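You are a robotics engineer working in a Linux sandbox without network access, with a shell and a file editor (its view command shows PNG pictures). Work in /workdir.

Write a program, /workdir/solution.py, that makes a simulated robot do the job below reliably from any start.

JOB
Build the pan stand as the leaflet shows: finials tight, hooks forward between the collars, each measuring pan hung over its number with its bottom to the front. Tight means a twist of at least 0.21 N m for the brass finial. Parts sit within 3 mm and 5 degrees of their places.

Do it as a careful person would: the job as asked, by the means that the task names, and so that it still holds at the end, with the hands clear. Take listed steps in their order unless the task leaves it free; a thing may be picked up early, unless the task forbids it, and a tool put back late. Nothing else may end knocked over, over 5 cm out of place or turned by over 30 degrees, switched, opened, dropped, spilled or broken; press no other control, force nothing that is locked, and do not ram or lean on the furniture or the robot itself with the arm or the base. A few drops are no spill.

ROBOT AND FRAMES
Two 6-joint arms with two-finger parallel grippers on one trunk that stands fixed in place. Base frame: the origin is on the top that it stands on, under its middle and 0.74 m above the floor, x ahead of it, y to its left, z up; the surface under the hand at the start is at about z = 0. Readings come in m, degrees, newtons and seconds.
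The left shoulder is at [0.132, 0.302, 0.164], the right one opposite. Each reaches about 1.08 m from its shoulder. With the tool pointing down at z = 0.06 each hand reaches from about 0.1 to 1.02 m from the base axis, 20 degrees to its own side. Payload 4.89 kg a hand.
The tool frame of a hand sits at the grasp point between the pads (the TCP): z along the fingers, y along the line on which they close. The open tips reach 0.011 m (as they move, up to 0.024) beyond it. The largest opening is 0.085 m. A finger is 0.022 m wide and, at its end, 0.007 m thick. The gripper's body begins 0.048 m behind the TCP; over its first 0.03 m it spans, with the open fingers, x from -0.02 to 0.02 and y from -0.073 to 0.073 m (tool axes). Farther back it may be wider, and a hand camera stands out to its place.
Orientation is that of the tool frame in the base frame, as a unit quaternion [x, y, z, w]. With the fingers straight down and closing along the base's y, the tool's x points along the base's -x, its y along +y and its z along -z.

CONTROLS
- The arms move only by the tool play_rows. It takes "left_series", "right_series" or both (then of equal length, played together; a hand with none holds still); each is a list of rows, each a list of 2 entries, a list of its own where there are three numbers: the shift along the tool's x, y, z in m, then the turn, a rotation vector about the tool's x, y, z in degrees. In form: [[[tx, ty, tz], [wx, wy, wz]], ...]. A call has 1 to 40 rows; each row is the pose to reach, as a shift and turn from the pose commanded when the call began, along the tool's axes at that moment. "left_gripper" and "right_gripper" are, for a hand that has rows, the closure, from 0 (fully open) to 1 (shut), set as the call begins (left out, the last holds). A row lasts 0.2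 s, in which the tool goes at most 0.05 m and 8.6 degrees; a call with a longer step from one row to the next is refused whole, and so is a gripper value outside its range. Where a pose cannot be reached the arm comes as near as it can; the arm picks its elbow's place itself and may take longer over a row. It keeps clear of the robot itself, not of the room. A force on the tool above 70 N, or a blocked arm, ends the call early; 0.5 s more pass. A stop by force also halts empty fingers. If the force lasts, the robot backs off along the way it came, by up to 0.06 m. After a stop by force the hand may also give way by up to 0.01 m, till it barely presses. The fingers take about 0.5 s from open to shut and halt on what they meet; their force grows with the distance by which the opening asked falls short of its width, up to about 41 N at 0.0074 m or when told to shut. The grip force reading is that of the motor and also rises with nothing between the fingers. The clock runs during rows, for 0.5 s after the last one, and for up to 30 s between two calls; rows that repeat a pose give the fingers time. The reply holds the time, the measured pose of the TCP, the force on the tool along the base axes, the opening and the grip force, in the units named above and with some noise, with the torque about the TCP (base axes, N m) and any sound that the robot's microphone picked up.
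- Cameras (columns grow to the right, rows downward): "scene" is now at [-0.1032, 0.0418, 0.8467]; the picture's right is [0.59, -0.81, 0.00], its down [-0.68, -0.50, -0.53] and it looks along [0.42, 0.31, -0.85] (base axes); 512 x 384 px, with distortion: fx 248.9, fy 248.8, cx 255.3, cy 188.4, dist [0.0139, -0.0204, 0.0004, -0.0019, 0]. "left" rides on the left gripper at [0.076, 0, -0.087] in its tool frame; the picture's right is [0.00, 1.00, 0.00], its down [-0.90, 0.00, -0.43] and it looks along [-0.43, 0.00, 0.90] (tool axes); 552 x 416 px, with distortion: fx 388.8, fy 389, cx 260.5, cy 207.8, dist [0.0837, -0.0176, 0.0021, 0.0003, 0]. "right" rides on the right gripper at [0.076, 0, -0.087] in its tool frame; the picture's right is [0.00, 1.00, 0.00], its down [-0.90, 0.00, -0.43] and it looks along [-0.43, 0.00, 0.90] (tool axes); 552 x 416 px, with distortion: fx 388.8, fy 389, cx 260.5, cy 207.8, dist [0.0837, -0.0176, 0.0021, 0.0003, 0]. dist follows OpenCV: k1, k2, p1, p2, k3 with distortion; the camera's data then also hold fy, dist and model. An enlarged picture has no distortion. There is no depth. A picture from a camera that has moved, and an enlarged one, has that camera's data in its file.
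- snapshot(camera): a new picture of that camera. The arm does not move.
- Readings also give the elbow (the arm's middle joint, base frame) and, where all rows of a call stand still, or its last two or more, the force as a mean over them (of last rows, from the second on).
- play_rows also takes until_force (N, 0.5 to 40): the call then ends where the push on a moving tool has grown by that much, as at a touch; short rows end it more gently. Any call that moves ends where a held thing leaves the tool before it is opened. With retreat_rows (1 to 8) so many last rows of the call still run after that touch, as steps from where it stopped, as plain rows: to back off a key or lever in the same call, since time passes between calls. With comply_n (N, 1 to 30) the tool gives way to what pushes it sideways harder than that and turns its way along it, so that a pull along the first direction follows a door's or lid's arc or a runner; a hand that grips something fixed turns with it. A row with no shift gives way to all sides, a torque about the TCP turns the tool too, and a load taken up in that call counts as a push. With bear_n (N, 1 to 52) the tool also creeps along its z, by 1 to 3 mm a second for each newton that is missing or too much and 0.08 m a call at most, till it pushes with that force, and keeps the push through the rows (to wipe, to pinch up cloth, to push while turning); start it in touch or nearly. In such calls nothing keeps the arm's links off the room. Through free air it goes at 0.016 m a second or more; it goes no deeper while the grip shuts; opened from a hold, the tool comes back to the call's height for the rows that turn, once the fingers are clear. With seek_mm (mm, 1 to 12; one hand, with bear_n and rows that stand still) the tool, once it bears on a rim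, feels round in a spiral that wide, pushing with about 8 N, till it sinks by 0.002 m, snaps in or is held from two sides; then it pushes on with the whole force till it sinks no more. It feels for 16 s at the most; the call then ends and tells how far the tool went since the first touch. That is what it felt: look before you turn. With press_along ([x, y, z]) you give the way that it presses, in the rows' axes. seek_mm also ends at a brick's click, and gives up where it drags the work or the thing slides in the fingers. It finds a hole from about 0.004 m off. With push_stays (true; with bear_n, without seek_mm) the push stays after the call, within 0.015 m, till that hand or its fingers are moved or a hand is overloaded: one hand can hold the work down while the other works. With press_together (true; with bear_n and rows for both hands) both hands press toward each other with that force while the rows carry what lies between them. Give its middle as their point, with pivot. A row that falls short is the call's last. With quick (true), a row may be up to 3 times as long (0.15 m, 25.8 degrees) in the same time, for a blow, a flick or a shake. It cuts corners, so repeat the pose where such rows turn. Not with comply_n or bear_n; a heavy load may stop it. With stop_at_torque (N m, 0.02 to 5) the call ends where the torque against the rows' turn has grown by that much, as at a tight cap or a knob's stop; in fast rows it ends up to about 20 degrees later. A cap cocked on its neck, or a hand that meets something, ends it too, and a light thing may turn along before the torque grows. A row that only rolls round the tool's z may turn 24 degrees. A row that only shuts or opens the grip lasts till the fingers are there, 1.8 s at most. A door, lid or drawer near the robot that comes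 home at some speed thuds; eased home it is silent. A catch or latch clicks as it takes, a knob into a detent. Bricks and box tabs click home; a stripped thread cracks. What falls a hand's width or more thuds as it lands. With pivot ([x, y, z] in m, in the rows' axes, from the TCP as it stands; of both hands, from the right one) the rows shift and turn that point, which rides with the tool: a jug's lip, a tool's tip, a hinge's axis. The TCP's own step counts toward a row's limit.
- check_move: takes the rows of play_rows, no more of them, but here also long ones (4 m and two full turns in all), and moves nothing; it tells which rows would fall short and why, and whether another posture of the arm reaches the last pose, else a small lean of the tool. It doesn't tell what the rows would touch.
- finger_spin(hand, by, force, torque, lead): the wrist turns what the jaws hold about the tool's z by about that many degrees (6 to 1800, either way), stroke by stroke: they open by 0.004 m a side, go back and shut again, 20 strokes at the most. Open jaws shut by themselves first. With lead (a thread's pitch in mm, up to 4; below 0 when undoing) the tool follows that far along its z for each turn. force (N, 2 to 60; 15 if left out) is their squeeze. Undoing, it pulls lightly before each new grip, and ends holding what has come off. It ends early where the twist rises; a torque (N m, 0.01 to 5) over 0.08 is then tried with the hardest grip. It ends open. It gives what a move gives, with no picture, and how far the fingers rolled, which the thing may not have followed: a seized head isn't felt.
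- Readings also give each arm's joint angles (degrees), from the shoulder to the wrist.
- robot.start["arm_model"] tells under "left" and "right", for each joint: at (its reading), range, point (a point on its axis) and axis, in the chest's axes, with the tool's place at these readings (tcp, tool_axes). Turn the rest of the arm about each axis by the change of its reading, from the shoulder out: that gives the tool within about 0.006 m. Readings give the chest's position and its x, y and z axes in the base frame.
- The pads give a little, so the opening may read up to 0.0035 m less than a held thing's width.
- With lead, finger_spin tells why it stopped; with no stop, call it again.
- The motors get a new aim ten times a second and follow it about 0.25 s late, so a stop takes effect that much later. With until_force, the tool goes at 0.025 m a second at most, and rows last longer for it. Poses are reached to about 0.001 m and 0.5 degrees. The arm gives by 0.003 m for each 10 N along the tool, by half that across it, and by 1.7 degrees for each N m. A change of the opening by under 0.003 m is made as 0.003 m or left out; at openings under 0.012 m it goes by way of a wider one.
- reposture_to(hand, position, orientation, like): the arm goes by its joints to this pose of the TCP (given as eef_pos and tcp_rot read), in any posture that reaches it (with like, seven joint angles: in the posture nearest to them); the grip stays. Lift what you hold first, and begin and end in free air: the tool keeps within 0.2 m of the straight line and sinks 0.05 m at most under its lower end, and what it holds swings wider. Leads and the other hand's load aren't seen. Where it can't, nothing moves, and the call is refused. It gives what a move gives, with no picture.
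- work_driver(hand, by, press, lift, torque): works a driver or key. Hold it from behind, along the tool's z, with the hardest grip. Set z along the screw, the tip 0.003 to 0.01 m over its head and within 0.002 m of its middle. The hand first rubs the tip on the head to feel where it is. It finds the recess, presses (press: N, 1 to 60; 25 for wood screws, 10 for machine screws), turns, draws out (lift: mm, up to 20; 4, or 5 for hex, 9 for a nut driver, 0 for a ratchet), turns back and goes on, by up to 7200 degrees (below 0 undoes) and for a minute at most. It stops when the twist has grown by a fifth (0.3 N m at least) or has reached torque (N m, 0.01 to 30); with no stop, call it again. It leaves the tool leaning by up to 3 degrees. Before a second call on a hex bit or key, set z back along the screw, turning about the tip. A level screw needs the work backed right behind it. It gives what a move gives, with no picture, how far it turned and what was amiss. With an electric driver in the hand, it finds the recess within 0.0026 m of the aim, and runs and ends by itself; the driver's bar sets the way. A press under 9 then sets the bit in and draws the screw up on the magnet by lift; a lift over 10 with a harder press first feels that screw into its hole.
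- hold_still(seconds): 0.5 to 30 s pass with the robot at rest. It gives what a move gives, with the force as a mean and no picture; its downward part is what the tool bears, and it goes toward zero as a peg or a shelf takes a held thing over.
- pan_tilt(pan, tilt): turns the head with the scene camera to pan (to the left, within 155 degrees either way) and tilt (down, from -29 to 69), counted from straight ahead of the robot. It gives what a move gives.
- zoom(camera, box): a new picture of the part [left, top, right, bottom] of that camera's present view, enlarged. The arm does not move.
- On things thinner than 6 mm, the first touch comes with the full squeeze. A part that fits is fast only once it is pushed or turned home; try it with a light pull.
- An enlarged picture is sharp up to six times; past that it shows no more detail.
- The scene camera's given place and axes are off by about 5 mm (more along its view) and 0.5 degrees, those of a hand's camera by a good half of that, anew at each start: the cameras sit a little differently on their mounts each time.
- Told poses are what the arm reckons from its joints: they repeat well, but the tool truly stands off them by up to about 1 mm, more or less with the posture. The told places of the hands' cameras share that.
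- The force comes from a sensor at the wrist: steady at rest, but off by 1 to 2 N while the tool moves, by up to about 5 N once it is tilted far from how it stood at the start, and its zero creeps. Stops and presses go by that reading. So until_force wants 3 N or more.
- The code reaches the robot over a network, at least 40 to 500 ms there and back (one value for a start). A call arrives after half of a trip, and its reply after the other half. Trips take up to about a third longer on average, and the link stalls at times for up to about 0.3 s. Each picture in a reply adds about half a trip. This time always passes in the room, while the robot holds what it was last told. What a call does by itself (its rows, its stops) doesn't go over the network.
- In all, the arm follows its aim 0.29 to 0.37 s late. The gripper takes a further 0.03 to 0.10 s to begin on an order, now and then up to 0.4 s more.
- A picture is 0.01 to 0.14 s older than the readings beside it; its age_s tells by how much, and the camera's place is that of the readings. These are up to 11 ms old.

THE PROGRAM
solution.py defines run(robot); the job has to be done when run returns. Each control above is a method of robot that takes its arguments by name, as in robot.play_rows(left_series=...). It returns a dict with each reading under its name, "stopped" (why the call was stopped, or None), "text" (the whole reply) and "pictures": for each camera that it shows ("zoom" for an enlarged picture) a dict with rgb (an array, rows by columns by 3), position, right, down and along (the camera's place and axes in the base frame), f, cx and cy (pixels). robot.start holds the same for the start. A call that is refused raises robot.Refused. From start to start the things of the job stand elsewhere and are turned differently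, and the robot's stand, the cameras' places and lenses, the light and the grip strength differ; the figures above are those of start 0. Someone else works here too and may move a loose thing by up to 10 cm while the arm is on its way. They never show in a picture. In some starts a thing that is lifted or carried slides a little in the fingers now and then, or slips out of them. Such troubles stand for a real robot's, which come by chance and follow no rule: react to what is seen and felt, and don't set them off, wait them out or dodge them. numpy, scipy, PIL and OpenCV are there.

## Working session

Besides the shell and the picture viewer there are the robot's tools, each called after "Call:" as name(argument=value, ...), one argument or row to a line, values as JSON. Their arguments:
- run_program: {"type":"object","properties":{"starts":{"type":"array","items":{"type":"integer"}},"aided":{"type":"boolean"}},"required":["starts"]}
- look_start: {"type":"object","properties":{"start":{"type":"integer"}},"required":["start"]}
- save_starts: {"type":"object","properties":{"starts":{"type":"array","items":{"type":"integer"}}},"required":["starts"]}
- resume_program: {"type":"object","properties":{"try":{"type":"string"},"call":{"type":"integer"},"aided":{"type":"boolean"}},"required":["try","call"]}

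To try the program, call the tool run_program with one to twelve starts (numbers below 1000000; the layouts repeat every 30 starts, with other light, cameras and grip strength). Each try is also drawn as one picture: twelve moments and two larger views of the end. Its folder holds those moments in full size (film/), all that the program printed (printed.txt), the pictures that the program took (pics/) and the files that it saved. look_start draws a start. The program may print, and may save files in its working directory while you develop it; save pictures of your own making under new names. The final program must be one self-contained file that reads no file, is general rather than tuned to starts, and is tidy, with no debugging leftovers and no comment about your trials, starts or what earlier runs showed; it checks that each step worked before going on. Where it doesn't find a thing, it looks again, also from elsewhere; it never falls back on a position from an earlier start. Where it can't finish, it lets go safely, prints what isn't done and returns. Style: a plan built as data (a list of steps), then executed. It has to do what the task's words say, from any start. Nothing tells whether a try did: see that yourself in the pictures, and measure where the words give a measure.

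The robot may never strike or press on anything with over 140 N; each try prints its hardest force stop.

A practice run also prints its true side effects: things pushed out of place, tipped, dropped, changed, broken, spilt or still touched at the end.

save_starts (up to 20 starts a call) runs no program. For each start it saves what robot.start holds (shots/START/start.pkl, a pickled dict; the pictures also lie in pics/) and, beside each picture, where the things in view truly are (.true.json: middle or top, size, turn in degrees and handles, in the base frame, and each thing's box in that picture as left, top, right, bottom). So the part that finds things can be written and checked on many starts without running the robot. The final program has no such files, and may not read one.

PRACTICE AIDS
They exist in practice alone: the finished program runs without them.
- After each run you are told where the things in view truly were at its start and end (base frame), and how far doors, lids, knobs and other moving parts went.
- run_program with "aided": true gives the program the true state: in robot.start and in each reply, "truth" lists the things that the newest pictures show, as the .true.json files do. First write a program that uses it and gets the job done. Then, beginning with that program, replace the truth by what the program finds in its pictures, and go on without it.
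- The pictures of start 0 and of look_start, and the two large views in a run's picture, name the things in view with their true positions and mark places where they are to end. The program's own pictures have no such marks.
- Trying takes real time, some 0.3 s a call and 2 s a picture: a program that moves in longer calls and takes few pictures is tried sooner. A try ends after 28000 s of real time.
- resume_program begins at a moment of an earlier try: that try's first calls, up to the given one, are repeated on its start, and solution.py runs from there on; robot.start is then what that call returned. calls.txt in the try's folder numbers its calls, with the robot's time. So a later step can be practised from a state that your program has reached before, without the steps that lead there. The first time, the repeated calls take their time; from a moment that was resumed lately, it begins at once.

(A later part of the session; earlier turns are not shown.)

```bash
cd /workdir; cat src/70_handling.py
```

```text
# ---------------------------------------------------------------- taking and carrying

HOVER = 0.06
FORK = 0.008


def backed(tool, by):
    return tool @ Pose(-by * Z)


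def leaning(part, place, grip, most):
    """A part's pose at a place, leant by up to some degrees so that the tool that holds it stands more upright."""
    z = (place @ grip.inv()).R[:, 2]
    pose = place.turned(unit(np.cross(z, -Z) + 1e-9), min(most, angle(z, -Z)), place @ part.middle)
    return pose.shifted(((place @ part.skin)[:, 2].min() - (pose @ part.skin)[:, 2].min()) * Z)


class Handler(Finder):
    """Takes parts up, carries them and lets them go."""

    def choose(self, part, grips, goals=(), but=(), pose=None):
        """Of some grips (the tool's pose in a part's frame, the opening), the first with ample room
        to take the part where it is (or at a pose) and to bring it to its goals."""
        rooms, pose = [], pose or part.pose
        for grip, opening in grips:
            tool = pose @ grip
            room = min(self.room(tool, opening, [part]), self.room(backed(tool, HOVER), opening), 0.016)
            if room > 0:
                room = min([room] + [self.room(goal @ grip, opening, [part, *but]) for goal in goals])
            if room == 0.016 and self.hand.route(backed(tool, HOVER), opening):
                return grip, opening
            rooms.append(room * (room < 0.016))
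        for k in np.argsort(-np.array(rooms), kind='stable')[:6]:
            grip, opening = grips[k]
            if rooms[k] > 0.008 and self.hand.route(backed(pose @ grip, HOVER), opening):
                return grip, opening
        return None

    def close_in(self, tool, near=0.0012):
        """Moves the open fingers the last stretch to a pose. If they meet something, no pose near it is tried again."""
        hand = self.hand
        hand.line(backed(tool, 0.025), 0.05, until_force=8)
        hand.line(tool, 0.03, until_force=6)
        if hand.pose.gap(tool)[0] < 0.003:
            return True
        self.blocked.append((tool, near))
        hand.line(backed(tool, HOVER))
        return False

    def reach(self, part, grips, goals=(), but=(), slack=None):
        """Brings the open fingers round a part, looking on the way whether it is still there."""
        hand = self.hand
        for _ in range(7):
            if part.pose is None:
                self.locate(part)
            choice = self.choose(part, grips(), goals, but)
            if choice is None:
                self.rearrange(part, lambda pose: self.choose(part, grips(), goals, but, pose))
                continue
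            grip, opening = choice
            hand.go(backed(part.pose @ grip, HOVER), opening=opening)
            part.origin, part.likely, views = part.pose, [part.pose, *goals[:1]], [self.look()]
            if not self.refit(part, views, slack):
                if part.lies:
                    part.lose()
                    raise Trouble('the %s is not where it was' % part.name)
                self.search(part)
            elif part.pose.gap(part.origin)[0] < 0.008:
                hand.line(backed(part.pose @ grip, 0.03))
                views.append(self.look())
                if not (self.refit(part, views[1:], slack) and self.refit(part, views, slack)):
                    hand.line(backed(hand.aim, HOVER))
                elif self.close_in(part.pose @ grip):
                    return choice
        raise Trouble('the fingers did not get round the %s' % part.name)

    def take(self, part, grips, width, goals=(), but=(), lift=0.05, slack=None):
        """Takes a part and lifts it; afterwards self.grip is its pose in the hand."""
        hand = self.hand
        if self.held is part:
            return
        for _ in range(3):
            grip, opening = self.reach(part, grips, goals, but, slack)
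            if -0.0035 < hand.grip(0) - width < 0.002:
                self.hold(part, grip.inv())
                part.origin = part.pose
                hand.line(hand.aim.shifted(lift * Z), 0.04)
                return
            hand.grip(opening)
            hand.line(backed(hand.aim, HOVER))
        raise Trouble('the %s would not be gripped' % part.name)

    def pinches(self, part):
        """Ways to pinch a part as it lies. Each has a cost, the pose of the finger tips, that pose once the pads
        have turned the part square to them, and the width."""
        skews = [turn(axis, degrees) for axis, degrees in ((X, 0), (Z, 24), (Z, -24), (X, 22), (X, -22))]
        for skew, ends, side, tilt in itertools.product(skews, part.pinches, (1, -1), range(-55, 67, 11)):
            a, b = part.pose @ ends
            y, width = side * unit(b - a), np.linalg.norm(b - a)
            z = unit(y * y[2] - Z + 1e-9)
            square = Pose((a + b) / 2, np.array([np.cross(y, z), y, z]).T @ turn(Y, tilt))
            approach = square @ Pose(R=skew)
            if abs(approach.R[2, 1]) < 0.62 and self.room(backed(approach, 0.05), width + 0.012, [part]) > 0.008:
                yield 25 * (skew is not skews[0]) + 0.3 * abs(tilt) + 30 * abs(y[2]), approach, square, width

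    def clear_opening(self, part, tool, width, shift, margin):
        """An opening with which the fingers, shifted along their closing line, get round a part with a margin; or None."""
        def gap(opening, tool):
            bulk = np.vstack([finger_balls(opening), self.hand.kin.palm])
            return leeway(part.solids(), tool @ bulk[:, :3], bulk[:, 3])

        shifted = tool @ Pose(shift * Y)
        if gap(width, tool) < -0.003 or self.room(shifted, width, [part]) < 0.008:
            return None
        for opening in (min(width + more, FULL_OPENING) for more in (0.016, 0.01, 0.006)):
            if gap(opening, shifted) > 0.0008 + margin / 3 \
                    and all(self.room(backed(shifted, by), opening, [part]) > 0.008 + 2.5 * margin for by in (0, 0.015, HOVER)):
                return opening
        return None

    def places(self, part):
        """Where a part may be set down: for each way to lie, the most useful first, some poses and the lean it allows."""
        board, obstacles = self.parts['hook board'].pose, self.obstacles([part])
        points = [board @ [0.09, y, 0] for y in (-0.04, 0.03)]
        points += [[self.wall + x, board.p[1] - y, 0] for y in (0.19, 0.24) for x in (0.69, 0.62)]
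        if part.rivals:
            points = [self.parts['pan board'].pose @ [x, y, 0] for x in (0.06, 0) for y in (0, -0.05, 0.05)] + points

        def spread(R):
            for yaw, point in itertools.product((0, -30, 30, -60, 60, -90, 90, 180), points):
                pose = flat(point, yaw) @ Pose(R=R) @ Pose(-part.middle)
                skin = pose @ part.skin
                floor = self.floor(np.vstack([skin + 0.012 * way for way in (X, -X, Y, -Y)]))
                pose = pose.shifted((floor.max() - skin[:, 2].min()) * Z)
                gap = leeway(obstacles, skin * [1, 1, 0] + 0.03 * Z)
                far, degrees = pose.gap(part.pose)
                if np.ptp(floor) == 0 and skin[:, 0].max() < self.wall + 0.79 and gap > 0.015 and (far > 0.02 or degrees > 40):
                    yield pose

        if part is self.rail:
            roll = Pose(R=turn(Y, -90 * (part.pose.R[2, 0] > 0.7)))
            yield [self.parts['rail board'].pose @ flat([0, 0, 0.025], yaw) @ roll for yaw in (0, 180)], 0
            return
        if part.shape is HOOK:
            bar = [board @ flat([0, y, 0.075], yaw) for yaw in (0, 180) for y in (-0.024, -0.072, 0.024, 0.072)]
            yield [pose for pose in bar if all(other.pose.gap(pose)[0] > 0.022 for other in self.loose(part))], 0
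        for R, lean in part.lies + [(part.pose.R, 25)]:
            yield list(spread(R)), lean

    def plan_move(self, part, ready):
        """A pinch, its opening, the way up, the pose to let go at and, if the part is then ready, its pose then."""
        hand, pinches, ready = self.hand, list(self.pinches(part)), functools.lru_cache(None)(ready)
        offsets = [(0, 0), (0.003, 0), (-0.003, 0), (0, 0.003), (0, -0.003)]

        @functools.lru_cache(None)
        def opening_at(approach, width, aside, shift, depth, margin):
            return self.clear_opening(part, approach @ Pose([aside, 0, depth - finger_tip(width)]), width, shift, margin)

        def holds(place, lean, margin):
            """The pinches with room to take the part and, as far as the floor goes, to set it down."""
            def strain(pinch):
                tilt = angle(place.R @ part.pose.R.T @ pinch[2].R[:, 2], -Z) - lean
                return pinch[0] + 0.3 * max(tilt, 0) + max(tilt - 50, 0)

            for _, approach, square, width in sorted(pinches, key=strain):
                if any(approach.gap(tool)[1] < 18 for tool in trapped):
                    continue
                bulk = np.vstack([finger_balls(width), hand.kin.palm + [0, 0, 0, 0.01]])
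                for depth, (aside, shift) in itertools.product((0.008, 0.005, 0.0025, 0), offsets):
                    tip = Pose([aside, 0, depth - finger_tip(width)])
                    grip = (square @ tip).inv() @ part.pose
                    there = leaning(part, place, grip, lean) @ grip.inv()
                    if ((there @ bulk[:, :3])[:, 2] - bulk[:, 3]).min() > self.floor(place.p) - 0.002 \
                            and opening_at(approach, width, aside, shift, depth, margin):
                        yield approach @ tip.shifted(shift * Y), grip, width, opening_at(approach, width, aside, shift, depth, margin)
                        break

        def carries(tool, grip, width, opening, pose):
            """The pose to lift the part to, if there is a way to the pinch and from it to a pose."""
            load = np.vstack([solid.bulk() for solid in part.solids(grip)])
            if not hand.route(backed(tool, HOVER), opening):
                return None
            self.held = part
            lifts = (tool.shifted(0.035 * Z), backed(tool, 0.04).shifted(0.012 * Z), tool.shifted([0.04, 0, 0.012]))
            lift = next((lift for lift in lifts if self.room(lift, width) > 0.009
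                         and hand.route(pose.shifted(0.035 * Z) @ grip.inv(), width, lift, load)), None)
            self.held = None
            return lift

        for rank, (places, most) in enumerate(self.places(part)):
            trapped = []
            for margin, lean in itertools.product((0.002, 0.0004), sorted({0, most / 2, most})) if places else ():
                for tool, grip, width, opening in itertools.islice(holds(places[0], lean, margin), 8):
                    for place in places:
                        pose = leaning(part, place, grip, lean)
                        goal = pose.shifted(0.003 * Z) @ grip.inv()
                        if all(self.room(over, opening, [part]) > 0.01 for over in (goal, goal.shifted(0.035 * Z), backed(goal, 0.04))) \
                                and (rank or ready(place)):
                            lift = carries(tool, grip, width, opening, pose)
                            if lift:
                                return tool, grip, width, opening, lift, pose, None if rank else place
                            trapped.append(tool)
                            break
        return None

    def openness(self, part, pose):
        """A figure for how easily a part could be taken at a pose: the gap round it, and the ways to it that have room."""
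        centre = pose @ part.pinches[0].mean(0)
        floor, leans = self.floor(centre), [np.eye(3)] + [turn(turn(Z, side) @ Y, 33) for side in range(0, 360, 45)]
        tools = [backed(Pose([*centre[:2], floor + 0.025], lean @ down(yaw)), 0.022) for lean in leans for yaw in range(0, 360, 90)]
        gap = leeway(self.obstacles([part]), pose @ part.skin * [1, 1, 0] + (floor + 0.011) * Z)
        return 300 * max(gap, 0) + 2 * np.sqrt(sum(self.room(tool, 0.04, [part]) > 0.01 for tool in tools))

    def strokes(self, part, heading, far):
        """Strokes with the finger tips that slide a part toward a heading as far as there is room, or as is asked."""
        centre, way, fingers = part.pose @ part.pinches[0].mean(0), turn(Z, heading) @ X, finger_balls(FORK)
        leans = [np.eye(3)] + [turn(turn(Z, side) @ Y, lean) for lean in (20, 35, 50, 62) for side in range(0, 360, 30)]

        def roomy(tool):
            return self.room(tool, FORK, [part]) > 0.011

        for yaw, lean in itertools.product((0, 180, 90, -90), leans):
            tool = Pose(R=lean @ down(heading + yaw))
            tips = np.array(sorted(tool @ fingers[:, :3], key=lambda tip: tip[2])[:6])
            tool = tool.shifted([*(centre - tips.mean(0))[:2], self.floor(centre) + 0.0065 - tips[0, 2]])
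            for back in np.arange(0.008, 0.06, 0.003):
                descent = [backed(tool.shifted(-back * way), by) for by in (0, 0.015, 0.03, HOVER)]
                if leeway(part.solids(), [pose @ fingers[:, :3] for pose in descent], fingers[:, 3]) > 0.002:
                    stops = (descent[0].shifted(gone * way) for gone in np.arange(0.013, far + 0.004, 0.01))
                    stops = list(itertools.takewhile(roomy, stops))[1:] if all(map(roomy, descent)) else []
                    yield from [(descent[0], stop) for stop in stops[-3:] if roomy(backed(stop, HOVER))][-1:]
                    break

    def plan_sweep(self, part):
        """The two ends of a stroke that brings a part to, or at least toward, a place with more room; or None."""
        centre, obstacles, skin = part.pose @ part.pinches[0].mean(0), self.obstacles([part]), part.pose @ part.skin
        floor, goals = self.floor(centre), []
        skin[:, 2] = np.maximum(skin[:, 2], floor + 0.005)
        tight = min(leeway(obstacles, skin), 0) - 0.002

        def passable(shift):
            return self.floor(centre + shift) == floor and 0.1 < (centre + shift)[0] < self.wall + 0.75 \
                and leeway(obstacles, skin + shift) > tight

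        for heading in range(0, 360, 15):
            shifts = list(itertools.takewhile(passable, np.outer(np.arange(1, 21) / 100, turn(Z, heading) @ X)))[1::2]
            ends = [(self.openness(part, part.pose.shifted(shift)), np.linalg.norm(shift)) for shift in shifts]
            goals += sorted((merit - 12 * far, heading, far) for merit, far in ends)[-1:]
        best, plan = self.openness(part, part.pose) + 0.3, None
        for merit, heading, far in sorted(goals, reverse=True):
            for start, end in self.strokes(part, heading, far) if merit > best else ():
                worth = merit - 25 * (far + 0.003 - start.gap(end)[0])
                if worth > best + 0.01 and self.hand.route(backed(start, HOVER), FORK):
                    best, plan = worth, (start, end)
        return plan

    def gone(self, part):
        """Whether a part that ought to be in plain view is not there."""
        view = self.look()
        view.screens += self.obstacles([part])
        pose = fit([view], part.shape, part.pose, (1.5, 1.5, 1, 2, 2, 2), frame=Pose(part.pose @ part.middle))
        return len(agreement(view, part.shape, pose)) > 40 and support([view], part.shape, pose) < 0.2

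    def approach(self, part, tool, opening):
        """Brings the fingers to a pose by a part that lies anyhow, and tells whether that worked."""
        hand = self.hand
        hand.go(backed(tool, HOVER), opening=opening, within=0.03)
        if hand.pose.gap(backed(tool, HOVER))[0] > 0.002:
            self.blocked.append((tool, 0.012))
        elif hand.name == 'left' and self.gone(part):
            self.blocked.append((tool, 0.0012))
        else:
            return self.close_in(tool, 0.006)
        return False

    def move(self, part, tool, grip, width, opening, lift, pose, place):
        """Carries out a planned move, and returns the pose to look for the part at unless it is known."""
        hand = self.hand
        print('   move', hand.name, part.name, part.pose, 'tool', tool, 'to', pose, 'tool', pose @ grip.inv(), width, place)
        part.origin, part.likely = part.pose, [part.pose, pose]
        if not self.approach(part, tool, opening):
            return part.pose
        if hand.grip(0) < 0.5 * width:
            self.blocked.append((tool, 0.006))
            self.let_go(opening)
            return part.pose
        self.hold(part, grip)
        hand.line(tool.shifted(0.008 * Z), 0.04)
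        hand.line(lift, 0.04)
        hand.go(pose.shifted(0.035 * Z) @ grip.inv(), 0.12)
        self.set_down(pose)
        self.let_go(opening)
        part.pose = place or pose
        return None if place else pose

    def sweep(self, part, start, end):
        """Carries out a planned stroke, and returns the pose to look for the part at."""
        hand = self.hand
        print('   sweep', hand.name, part.name, part.pose, 'tool', start, 'by', end.p - start.p)
        part.origin, part.likely = part.pose, [part.pose]
        if self.approach(part, start, FORK):
            hand.line(end, 0.025, until_force=10)
            print('   swept', hand.pose.p - start.p, hand.force, hand.torque)
            part.pose = part.pose.shifted(hand.pose.p - start.p)
            hand.line(hand.aim.shifted(0.003 * unit(start.p - end.p)))
            self.let_go(FORK)
            self.blocked.append((start, 0.006))
        return part.pose

    def plan_rescue(self, part, ready):
        """What the hand at work can do to get a part out of where it lies: a move, else a stroke, else None."""
        for planner, action in ((lambda: self.plan_move(part, ready), self.move), (lambda: self.plan_sweep(part), self.sweep)):
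            plan = planner()
            if plan:
                return lambda: action(part, *plan)
        return None

    def fetch(self, part):
        """Lets the other hand bring a part into the open."""
        self.change_hands()
        try:
            rescue = self.plan_rescue(part, lambda pose: False)
            if rescue is None:
                part.origin, part.likely = part.pose, [part.pose]
                part.lose()
                raise Trouble('there is no room to take the %s' % part.name)
            return rescue()
        finally:
            if self.hand.load is not None:
                self.put_back()
            self.change_hands()

    def rearrange(self, part, ready):
        """Picks a part up any way and sets it down in the open, turned as far as one move can toward how it is needed."""
        rescue = self.plan_rescue(part, ready)
        hint = rescue() if rescue else self.fetch(part)
        if hint is not None:
            self.locate(part, hint)

    def drag(self, part, grips, width, goal):
        """Slides a part over the table toward a pose and looks where it has got to."""
        hand = self.hand
        _, opening = self.reach(part, lambda: grips)
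        if abs(hand.grip(0) - width) < 0.004:
            self.held, self.grip = part, hand.aim.inv() @ part.pose
            self.put(goal(), 0.04)
        self.let_go(opening)
        part.pose = part.pose.levelled()
        view = self.look_at(part.pose.p, 0.38)
        if not (view and self.refit(part, [view])):
            self.search(part)

    def hold(self, part, grip):
        self.held, self.grip, self.blocked = part, grip, []
        part.rest(None, part.pose)
        self.hand.load = np.vstack([solid.bulk() for solid in part.solids(grip)])

    def forget(self):
        """Notes that the held part has fallen."""
        self.held.lose()
        self.held = self.grip = self.hand.load = None
        self.hand.grip(FULL_OPENING)

    def bring(self, pose):
        """Carries the held part to a pose over the stand, staying low over the table for as long as it can.
        A hook, which topples backward if it falls, is kept well in front."""
        hand, tool = self.hand, pose @ self.grip.inv()
        fronts = sorted((0.1, 0.115, 0.13, 0.148), reverse=self.held.shape is HOOK)
        if tool.gap(hand.aim)[0] < 0.12 or self.held.shape is POST:
            fronts = []
        for x, y, R in itertools.product(fronts, (0, 0.06 * np.sign(hand.aim.p[1] - tool.p[1])), (hand.aim.R, tool.R)):
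            low = Pose([self.foot.pose.p[0] + x, tool.p[1] + y, hand.aim.p[2]], R)
            legs = self.room(low, hand.opening) > ROOM and hand.route(low)
            if legs and max(stop.p[2] for stop in hand.kin.poses([leg[1] for leg in legs])) < low.p[2] + 0.07 \
                    and hand.route(tool, start=low):
                hand.go(low, 0.12)
                break
        hand.go(tool, 0.12)

    def put(self, pose, speed=0.03, **options):
        """Moves the held part straight to a pose."""
        return self.hand.line(pose @ self.grip.inv(), speed, **options)

    def lower(self, pose, force=8):
        """Lowers the held part till it bears on something, and returns how far above a pose that is."""
        self.put(pose.shifted(-(0.003 + 0.0003 * force) * Z), 0.02, until_force=force)
        return (self.hand.pose @ self.grip).p[2] - pose.p[2]

    def set_down(self, pose):
        """Lowers the held part to a pose, by a way on which the long leg of a hook finds the front of a bar."""
        forward = turn(Z, pose.yaw) @ X
        for aside in (0, 0.0015, -0.0015, 0.003, -0.003):
            for x, z in ((0.0015, 0.03), (0.0015, 0.0185), (0, 0.0175)):
                self.put(pose.shifted((aside + x) * forward + z * Z), 0.02, until_force=6)
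            short = self.lower(pose.shifted(aside * forward), 8)
            print('   short', short, self.hand.force)
            if short < 0.008 or self.held.shape is not HOOK or pose.p[2] < 0.07:
                return
            self.hand.line(self.hand.aim.shifted((0.03 - short) * Z), 0.03)
        raise Trouble('the %s does not go over the bar' % self.held.name)

    def put_back(self):
        """Sets the held part down where it was taken from or, with no way there, right under the hand."""
        hand, part = self.hand, self.held
        over = part.origin.shifted(0.04 * Z) @ self.grip.inv()
        if hand.route(over):
            hand.go(over, 0.12)
        here = hand.pose @ self.grip
        self.lower(here.shifted((part.origin.p[2] - here.p[2]) * Z), 5)
        self.let_go(min(hand.opening + 0.014, FULL_OPENING))
        if part.pose.gap(part.origin)[0] > 0.005:
            part.lose()

    def let_go(self, opening, back=HOVER):
        hand = self.hand
        if self.held:
            self.held.pose = hand.pose @ self.grip
        self.held = self.grip = hand.load = None
        hand.grip(opening)
        ways = [backed(hand.aim, share * back) for share in (1, 0.85, 0.7, 0.55)]
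        hand.line(next((way for way in ways if self.room(way, opening) > ROOM), ways[-1]), 0.06)

    def inspect(self, stops, slack=None, detail=None, sags=(0.004, 0.009)):
        """Carries the held part to two poses and returns pictures of what lies beyond it.

        With slack (as for fit, with z along the line of sight and y along the closing line) it also measures how
        the part sits between the pads; its edges are those that stay put from one pose to the other."""
        hand, part, seen = self.hand, self.held, []
        for move, stop in zip((self.bring, self.put), stops):
            move(stop)
            seen.append([self.look()] + ([] if detail is None else [self.look(hand.pose @ self.grip @ detail)]))
        if slack:
            views, held = seen[1], hand.pose @ self.grip
            for view, twin in zip(views, seen[0]):
                view.twin = twin
            starts = [held.shifted(-sag * Z) for sag in (0, *sags)]
            if part.shape is POST and hand.opening < 0.012:
                # It has slid down and dangles by its stud.
                turns = itertools.product((0, -6, 6), (0, -8, 8), (-10, 10, -30, 30))
                starts = [Pose(hand.pose @ [-0.012, 0, 0.027], held.R @ turn(by, 1)) @ Pose(-0.215 * Z) for by in turns]
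                slack = (3, 1, 4, 5, 5, 6)
            poses = [fit(views, part.shape, start, slack, frame=hand.pose @ Pose(0.018 * Z, turn(Y, -36))) for start in starts]
            pose = max(poses, key=lambda pose: part.score(views, pose) + 0.1 * (pose is poses[0]))
            if part.score(views, pose) < 0.36:
                raise Trouble('the %s is not in the fingers as it should be' % part.name)
            self.hold(part, hand.pose.inv() @ pose)
        views = seen[0] + seen[1]
        for view in views:
            view.twin, view.screens = None, view.screens + part.solids(view.tool @ self.grip)
        return views
```

```bash
cd /workdir; cat src/80_job.py
```

```text
# ---------------------------------------------------------------- the steps

TRIES = 6
SWAY = (4, 3, 0, 0, 0, 0.7)
TIGHT = 0.3
PITCH = 1.25
PECKS = sorted((0.0012 * np.array([i + j / 2, 0.866 * j, 0]) for i in range(-3, 4) for j in range(-3, 4) if abs(i + j) < 4),
               key=lambda offset: round(np.hypot(offset[0], 1.05 * offset[1]), 5))


def grips_from(points, yaws, tilts, openings):
    return [(Pose(point, down(yaw, tilt)), opening)
            for tilt in tilts for yaw in yaws for point in points for opening in openings]


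def apart(first, here, second, there):
    """The gap, seen from above, between the main bodies of two parts at two poses; below 0 they overlap."""
    bodies = [(part.solids()[0].half[:2], pose.levelled()) for part, pose in ((first, here), (second, there))]
    gaps = []
    for (size, pose), (other_size, other) in (bodies, bodies[::-1]):
        seen = pose.inv() @ other
        gaps += list(np.abs(seen.p[:2]) - np.abs(seen.R[:2, :2]) @ other_size - size)
    return max(gaps)


class Builder(Handler):

    def stand(self, foot):
        """The finished stand's posts and rail, on a foot."""
        solids = [block([-10, y - 10, 0], [10, y + 10, 245]) for y in SOCKETS] + [block([-10, -172, 222], [12, 172, 238])]
        return [solid.placed(foot) for solid in solids]

    def choose_site(self):
        """Where the foot has to stand for the arm to get at all of the stand. If need be, the rail's board gives way."""
        kin, here = self.hand.kin, self.foot.pose
        boards = [self.parts[name] for name in ('rail board', 'hook board', 'pan board')]
        tools = [Pose([0, y, z], down(0)) for y in (-0.16, -0.1, 0, 0.1, 0.16) for z in (0.26, 0.3)]
        sweep = [kin.solve(Pose(kin.points[0] + turn(Z, a) @ [0.45, 0, 0.13], down(a))) for a in range(-40, 70, 6)]

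        def arm_room(foot):
            q = [kin.solve(foot @ tool) for tool in tools]
            if any(angles is None for angles in q):
                return -1
            return min(kin.clearance(q, self.fixtures).min(), kin.clearance(sweep, self.stand(foot)).min(), 0.025)

        def merit(foot):
            shift = max(np.linalg.norm((foot @ [0, y, 0] - here @ [0, y, 0]) * [1, 5, 0]) for y in (-0.16, 0.16))
            gaps = np.minimum([apart(self.foot, foot, board, board.pose) for board in boards], 0.008)
            return arm_room(foot) + gaps @ [regard, 2, 2] - 0.03 * shift

        self.site = here
        for regard in (2, 0.15):
            for scale in (2, 2, 1, 1, 0.5, 0.5):
                steps = itertools.product((0, 0.015, -0.015), (0, 0.006, -0.006), (0, 2, -2))
                self.site = max((flat(self.site.p + scale * np.array([x, y, 0]), self.site.yaw + scale * yaw)
                                 for x, y, yaw in steps), key=merit)
            if arm_room(self.site) > 0.016:
                break

    def clear_site(self):
        """Moves the rail's board a little and lays the rail on it, if they are where the foot has to go."""
        board, rail = self.parts['rail board'], self.rail
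        if rail.pose is None:
            self.lay_rail()
        if apart(self.foot, self.site, board, board.pose) < 0.004:
            steps = sorted(itertools.product(np.arange(0, 0.036, 0.005), range(-21, 22, 3)), key=lambda s: np.hypot(s[0] / 0.05, s[1] / 30))
            goal = max((flat(board.pose.p + x * X, board.pose.yaw + yaw) for x, yaw in steps),
                       key=lambda goal: min(apart(self.foot, self.site, board, goal), 0.01))
            if np.abs((board.pose.inv() @ rail.pose @ [[0, -0.07, 0], [0, 0.07, 0]])[:, 0]).max() > 0.02:
                self.study_rail()
                self.lay_rail()
            rail.rest(board, board.pose.inv() @ rail.pose)
            grips = grips_from([[0, y, 0.0205] for y in (0, -0.03, 0.03)], (90, -90), [0], [FULL_OPENING])
            self.drag(board, grips, 0.066, lambda: goal)
            rail.rest(None, rail.pose)
            self.search(rail)
        if apart(self.foot, self.site, rail, rail.pose) < 0.012:
            self.study_rail()
            self.lay_rail()

    def lay_rail(self):
        """Lays the rail on its board."""
        rail, board = self.rail, self.parts['rail board']
        self.look_round()
        for _ in range(4):
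            if rail.pose is None:
                self.locate(rail)
            if np.abs((board.pose.inv() @ rail.pose @ [[0, -0.07, 0], [0, 0.07, 0]])[:, 0]).max() < 0.004:
                return
            self.rearrange(rail, lambda pose: True)
        raise Trouble('the rail is not on its board')

    def slide_foot(self, free):
        """Draws the foot to its site by those of its sockets that are empty."""
        foot = self.foot

        def goal():
            socket, other, there = foot.pose @ [0, y, 0], foot.pose @ [0, -y, 0], self.site @ [0, y, 0]
            swing = np.degrees(np.arctan2(np.cross(socket - other, there - other)[2], (socket - other) @ (there - other)))
            return foot.pose.turned(Z, swing, socket).shifted((there - socket) * [1, 1, 0])

        for _ in range(5):
            off = {y: np.linalg.norm((self.site @ [0, y, 0] - foot.pose @ [0, y, 0]) * [1, 0.5, 0]) for y in free}
            for y in sorted(free, key=lambda y: -off[y]):
                grips = grips_from([[0.002, y, 0.054]], [0], (30, 36, 24, 42), [0.05])
                if off[y] > 0.006 and self.choose(foot, grips):
                    break
            else:
                return
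            self.drag(foot, grips, 0.028, goal)

    def insert(self, seat, rim, force):
        """Lowers the held part into a seat. Where it stands on the rim, it is lifted and tried a little aside."""
        for offset in PECKS[:7]:
            self.put(seat.shifted(offset + (rim + 0.004) * Z), until_force=force)
            if self.lower(seat.shifted(offset), force) < 0.004:
                return
            self.put(seat.shifted(offset + (rim + 0.004) * Z))
        self.put(seat.shifted((rim + 0.03) * Z))
        raise Trouble('the %s does not go into its place' % self.held.name)

    def landed(self, part, base, seat, point=(0, 0, 0), within=0.005):
        """Finds a part if it is lost, and tells whether it has come to rest in its seat."""
        if part.pose is None:
            self.locate(part)
        local = base.pose.inv() @ part.pose
        if self.held is part or np.linalg.norm(local @ point - seat @ point) > within \
                or min(seat.gap(local @ Pose(R=like))[1] for like in part.likes) > 20:
            return False
        part.rest(base, seat)
        return True

    def set_post(self, name, y):
        """Stands a post in the socket at y along the foot."""
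        post, foot = self.parts[name], self.foot
        seat = Pose([0, y, FLOOR])
        grips = grips_from([[0, 0, 0.187]], [0], (25, 31, 19, 37), [0.04])
        grips += [(Pose([0, 0, 0.118], down(0, tilt)) @ Pose([0, 0, -back]), 0.034) for back in (0.022, 0.025) for tilt in (60, 52, 68)]
        if self.landed(post, foot, seat):
            return
        self.take(post, lambda: grips, 0.016, [foot.pose @ seat, foot.pose @ seat.shifted(0.075 * Z)], lift=0.075)
        over = foot.pose @ seat.shifted(0.07 * Z)
        views = self.inspect([over @ Pose([0.012, -0.2 * y, 0.004]), over], (3, 0.4, 3, 0.3, 3, 0.3),
                             [[-0.045, -0.045, -0.03], [0.045, 0.045, 0]], (0.008, 0.016, 0.024, 0.032, 0.04))
        foot.pose = fit(views, FOOT_MARKS, foot.pose, [2, 2, 0, 0, 0, 0.5])
        self.put(over)
        self.insert(foot.pose @ seat, 0.026, 15)
        self.let_go(0.04)
        self.confirm(post, foot, seat)

    def confirm(self, part, base, seat, slack=None, point=(0, 0, 0)):
        """Makes sure that a part, or a point of it, has stayed where it was let go."""
        for lean in (None, 30, 50):
            part.rest(base, seat)
            view = self.look() if lean is None else self.look_from(
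                camera_over(part.pose.p + part.top * Z, 0.2, lean, side) for side in (0, -45, 45))
            if view and self.refit(part, [view], slack, point) and np.linalg.norm(part.local @ point - seat @ point) < 0.006:
                return
        part.lose()
        raise Trouble('the %s has not stayed in its place' % part.name)

    def study_rail(self):
        """Finds out how the rail is rolled; afterwards its z runs along the holes."""
        rail = self.rail
        yaw = wrap(rail.pose.yaw, 180)
        views = []
        for leans in ((0, 8, 16), (32, 40, -30)):
            view = self.look_from(camera_over(rail.pose.p, 0.33, lean, yaw, yaw) for lean in leans)
            if view:
                ends = [rail.pose @ [[-0.04, y - 0.05, 0], [0.04, y + 0.05, 0]] for y in (-0.14, 0.14)]
                views += [view] + [self.look(end) for end in ends]
        pose = fit(views, BAR, flat(rail.pose.p, yaw), (6, 6, 6, 2, 18, 2), spreads=(1, 0.5, 0.2, 0, 0))
        pose = fit(views, BAR, rail.unshifted(views, pose), (1, 1, 1, 0.3, 3, 0.3), spreads=(0.3, 0, 0))
        rolls = [pose, pose.nudged([0, 0, 0, 0, -90, 0])]
        holes = [support(views, HOLES, pose) for pose in rolls]
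        print('   rail', round(support(views, BAR, pose), 2), pose, holes)
        if support(views, BAR, pose) < rail.enough or max(holes) < 1.5 * min(holes):
            rail.origin = rail.pose
            rail.lose()
            raise Trouble('the holes of the rail are not to be made out')
        rail.pose = rolls[int(np.argmax(holes))]

    def rail_grips(self):
        side = Pose(R=turn(Y, 90 * (self.rail.pose.R[2, 0] > 0.7)))
        grips = grips_from([[0, 0, 0.0178], [0, 0, 0.02]], (90, -90), (15, 25, 0, -15, 35), (0.032, 0.025))
        return [(side @ grip, opening) for grip, opening in grips]

    def find_stud(self, post):
        """Measures how a post leans and returns the tip of its stud."""
        top = post.pose @ [0, 0, 0.21]
        view = self.look_from(Pose(top + [x, 0, 0.06], down(0, tilt)) for x, tilt in ((0.025, 25), (0.04, 30), (0.06, 35)))
        post.rest(self.foot, Pose([0, np.copysign(0.16, post.local.p[1]), FLOOR]))
        if view:
            views = [view, self.look(top + [[-0.02, -0.02, 0], [0.02, 0.02, 0]])]
            view.screens = views[1].screens = view.screens + (self.rail.solids() if self.rail.base else [])
            if self.refit(post, views, (0.2, 0.2, 0, 1, 1, 1)):
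                return post.pose @ [0, 0, 0.222]
        raise Trouble('the %s is not in its socket' % post.name)

    def set_rail(self):
        """Lowers the rail onto the studs. If an end comes down on a tip, the rail tips over to the other end, whose
        post has play enough to follow while the first end is tried a little aside."""
        hand, rail, foot = self.hand, self.rail, self.foot
        posts = [self.parts['post 1'], self.parts['post 2']]
        seat = foot.pose @ Pose([0, 0, FLOOR + 0.207])
        over = seat.shifted(0.045 * Z)
        if self.held is not rail:
            for post in posts:
                self.find_stud(post)
            if rail.pose is None:
                if self.landed(rail, foot, foot.pose.inv() @ seat):
                    return
                self.lay_rail()
            self.study_rail()
        self.take(rail, self.rail_grips, 0.014, [seat, over], slack=(8, 8, 1, 0.15, 0.15, 0.4))
        self.inspect([over @ Pose([0.015, 0.01, 0.005]), over], (3, 0.4, 1.5, 0.3, 1.5, 0.3))
        a, b = (post.pose @ [0, 0, 0.222] for post in posts)
        level = flat([*(a + b)[:2] / 2, seat.p[2]], np.degrees(np.arctan2(a[0] - b[0], b[1] - a[1])))
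        pose, axis, height = level, level.R[:, 0], 0.026
        for offset in PECKS:
            self.put(pose.shifted(offset + height * Z))
            idle = hand.torque
            stopped = pose is level and self.put(pose.shifted(offset + 0.014 * Z), 0.015, until_force=7)
            tipping = (hand.torque - idle) @ axis
            short = 0.022 if stopped else self.lower(pose.shifted(offset), 8)
            print('   peck', offset * 1000, round(tipping, 2), round(short * 1000, 1), hand.force)
            if short < 0.005:
                break
            if short < 0.016 and pose is level:
                pose = level.turned(axis, 3.5 * np.sign(tipping))
                self.put(pose.shifted(offset + (short + 0.001) * Z))
            height = short + 0.005
            self.put(pose.shifted(offset + height * Z))
        else:
            self.put(pose.shifted(0.045 * Z))
            raise Trouble('the rail does not go onto the studs')
        if offset.any():
            self.put(level.shifted(0.003 * Z), 0.01)
            self.lower(level, 8)
        self.let_go(0.03)
        self.confirm(rail, foot, foot.pose.inv() @ seat, SWAY)

    def start_finial(self, finial, post, grips):
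        """Sets a finial on the tip of a stud."""
        if self.held is not finial:
            self.find_stud(post)
        tip = flat(post.pose @ [0, 0, 0.222])
        over = tip.shifted(0.014 * Z)
        self.take(finial, lambda: grips, 0.028, [tip.shifted(-0.008 * Z), tip.shifted(0.03 * Z)])
        self.inspect([over @ Pose([0.025, 0.012, 0.005]), over], (3, 0.4, 1.5, 0.3, 0.5, 0.3),
                     [[-0.025, -0.025, 0], [0.025, 0.025, 0.02]])
        self.put(tip.shifted(0.004 * Z), until_force=5)
        short = self.lower(tip.shifted(-0.002 * Z), 5)
        print('   short', short, self.hand.force)
        if abs(short) > 0.004:
            self.put(over)
            raise Trouble('the %s does not meet its stud' % finial.name)

    def spin(self, by):
        """Turns what is between the fingers along the thread and tells whether it has become tight."""
        hand = self.hand
        reply = hand.read(self.robot.finger_spin(hand='left', by=by, force=15, torque=TIGHT, lead=float(np.copysign(PITCH, by))))
        hand.aim = hand.pose
        return 'twist' in (reply['stopped'] or '')

    def set_finial(self, name, post):
        """Screws a finial down on a stud."""
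        hand, finial, post = self.hand, self.parts[name], self.parts[post]
        grips = grips_from([[0, 0, 0.0262]], (0, 45, -45, 90, -90), [0], [0.05])
        seat = Pose([0, 0, 0.214])
        if self.landed(finial, post, seat, within=0.012):
            self.reach(finial, lambda: grips, slack=(2, 2, 4, 0, 0, 0))
        else:
            self.start_finial(finial, post, grips)
        home = self.foot.pose @ (post.local.p + seat.p + grips[0][0].p)
        for _ in range(6):
            tight = self.spin(1200)
            print('   spun', hand.pose.p - home, hand.force)
            if tight or hand.pose.p[2] < home[2] - 0.005:
                break
            hand.line(Pose([*home[:2], hand.aim.p[2]], hand.aim.R), 0.02)
        if tight and hand.pose.p[2] > home[2] + 0.003:
            self.spin(-1800)
            tight = False
        self.let_go(0.045, 0.04)
        self.confirm(finial, post, seat, (2, 2, 3, 0, 0, 0))
        if not tight:
            raise Trouble('the %s is not tight' % name)

    def set_hook(self, y):
        """Lowers a hook between two collars. It is held by the fingers' corners, which fit between them too."""
        rail, seat = self.rail, Pose([0, y, 0.0092])
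        grips = [(Pose(R=down(yaw, tilt)) @ Pose([0.0022, 0, -0.0165]), 0.032) for tilt in (35, 28) for yaw in (90, -90)]
        goals = [rail.pose @ seat, rail.pose @ seat.shifted(0.04 * Z)]
        spare = sorted((hook for hook in self.hooks[::-1] if hook.base is not rail),
                       key=lambda hook: (hook.tries // TRIES, hook.pose is not None))
        hook = self.held or next((hook for hook in spare if hook.tries < TRIES
                                  and (hook.pose is None or self.choose(hook, grips, goals, [rail]))), spare[0])
        hook.tries += 1
        if self.landed(hook, rail, seat):
            return
        self.take(hook, lambda: grips, 0.019, goals, [rail], lift=0.04)
        over = rail.pose @ seat.shifted([0.002, 0, 0.034])
        views = self.inspect([over @ Pose([0.018, 0.01, 0.004]), over], None, [[-0.025, -0.02, 0], [0.04, 0.02, -0.05]])
        if not self.refit(rail, views, SWAY):
            raise Trouble('the rail is not to be seen under the hook')
        self.set_down(rail.pose @ seat)
        self.let_go(0.032)
        self.refit(rail, [self.look()], SWAY)
        self.confirm(hook, rail, seat, (1, 3, 2, 1, 2, 2))

    def find_pans(self):
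        for name in PANS:
            if self.parts[name].pose is None:
                self.search(self.parts[name], self.parts['pan board'].pose.p, (0.26, 0.22))

    def hang_pan(self, name, y):
        hand, pan, rail = self.hand, self.parts[name], self.rail
        hook = next((hook for hook in self.hooks if hook.base is rail and abs(hook.local.p[1] - y) < 0.01), None)
        if hook is None:
            raise Trouble('there is no hook for it')
        radius, depth = np.array(PANS[name]) / 1000
        ring = np.array([radius + HANDLE / 1000, 0, 0.0015 - depth])
        low, tip = WIRE[2:] / 1000
        way = unit(tip - low)

        def hung(point, lean):
            R = turn(Y, -lean) @ np.array([Z, -Y, X]).T
            return hook.pose @ Pose(point - R @ ring, R)

        hanging = hook.pose.inv() @ hung(low - [0.0035, 0, 0.0035], -370 * depth)
        if self.landed(pan, hook, hanging, ring, 0.008):
            return
        if self.held is not pan:
            view = self.look_from(camera_over(hook.pose @ low, 0.17, lean, rail.pose.yaw, rail.pose.yaw) for lean in (45, 55, 35))
            views = view and [view, self.look(hook.pose @ [[0, -0.04, 0.01], [0.04, 0.04, -0.055]])]
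            if not (view and self.refit(rail, views, SWAY) and self.refit(hook, views, (0.3, 2, 0.3, 1, 2, 2))):
                raise Trouble('the %s is not to be seen on the rail' % hook.name)
            print('   seen', hook.local)
        grips = [(Pose([0, 0, 0.015 - depth], down(yaw, tilt)) @ Pose((0.007 - finger_tip(2 * radius)) * Z), 2 * radius + 0.018)
                 for tilt in (12, 0, 24, -12) for yaw in (150, -150, 130, -130, 170, -170, 110, -110)]
        self.take(pan, lambda: grips, 2 * radius, [hook.pose @ hanging, hung(tip + 0.02 * way, 12)], [hook])
        print('   width', hand.opening)
        before = hung(tip + 0.015 * way, 12)
        self.inspect([before.shifted([0.025, 0.012, 0.012]), before], (3, 0.4, 2, 1.5, 3, 1.5),
                     ring + [[-0.03, -0.03, 0], [0.03, 0.03, 0]])
        threading = [hung(tip + 0.005 * way, 12), hung(tip - 0.008 * way, 12), hung(low + 0.001 * way, 5), hung(low, -8)]
        seat = hung(low - 0.004 * Z, -8)
        passed = list(itertools.takewhile(lambda pose: not self.put(pose, 0.02, until_force=5), threading))
        short = self.lower(seat, 4) if len(passed) > 2 else 1
        print('   short', short, hand.force)
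        if not -0.003 < short < 0.0055:
            for pose in passed[::-1] + [before]:
                self.put(pose, 0.02)
            raise Trouble('the ring of the %s does not go over the wire' % name)
        self.let_go(2 * radius + 0.014)
        self.confirm(pan, hook, hanging, (2, 2, 2, 3, 4, 4), ring)

    def withdraw(self):
        """Sets down what is still held and takes the open hand well away from the stand."""
        if self.held:
            self.put_back()
        here = self.hand.pose
        for x, z in ((0.58, 0.33), (0.58, 0.26), (0.5, 0.36)):
            away = Pose([x, here.p[1], z], down(0))
            if self.hand.route(away, FULL_OPENING):
                return self.hand.go(away, opening=FULL_OPENING)


def attempt(builder, name, step, *arguments):
    try:
        step(*arguments)
        return True
    except (Trouble, builder.robot.Refused) as trouble:
        print('%s: %s' % (name, trouble))
        if isinstance(trouble, Slipped):
            builder.forget()
        return False


def execute(builder, plan):
    """Tries each step several times; after every second try, what is still held is put back."""
    undone = []
    for k, (name, needed, *action) in enumerate(plan):
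        for count in range(TRIES):
            if attempt(builder, name, *action):
                break
            if builder.held and count % 2:
                attempt(builder, 'putting back', builder.put_back)
        else:
            undone += [name for name, *_ in plan[k:None if needed else k + 1]]
            if needed:
                break
    attempt(builder, 'withdrawing', builder.withdraw)
    print('Not done: ' + ', '.join(undone) if undone else 'The pan stand is built.')


def run(robot):
    builder = Builder(robot)
    look = ('looking round', False, builder.look_round)
    # Each step: its name, whether all that follow depend on it, the action and its arguments.
    plan = [('clearing the way', True, builder.park_right_arm),
            ('finding the wall', True, builder.find_wall),
            ('finding the parts', True, builder.survey),
            ('calibrating the camera', True, builder.calibrate),
            ('choosing a site', True, builder.choose_site),
            ('clearing the site', True, builder.clear_site),
            ('foot', True, builder.slide_foot, (-0.16, 0.16)), look,
            ('post 1', True, builder.set_post, 'post 1', -0.16),
            ('foot', True, builder.slide_foot, (0.16,)), look,
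            ('post 2', True, builder.set_post, 'post 2', 0.16), look,
            ('rail', True, builder.set_rail), look,
            ('finial 1', False, builder.set_finial, 'finial 1', 'post 1'),
            ('finial 2', False, builder.set_finial, 'finial 2', 'post 2'), look]
    plan += [('hook %d' % k, False, builder.set_hook, y / 1000) for k, y in enumerate(SEATS, 1)]
    plan += [('finding the pans', False, builder.find_pans), look]
    plan += [(name, False, builder.hang_pan, name, y / 1000) for name, y in zip(PANS, SEATS)]
    execute(builder, plan)
```

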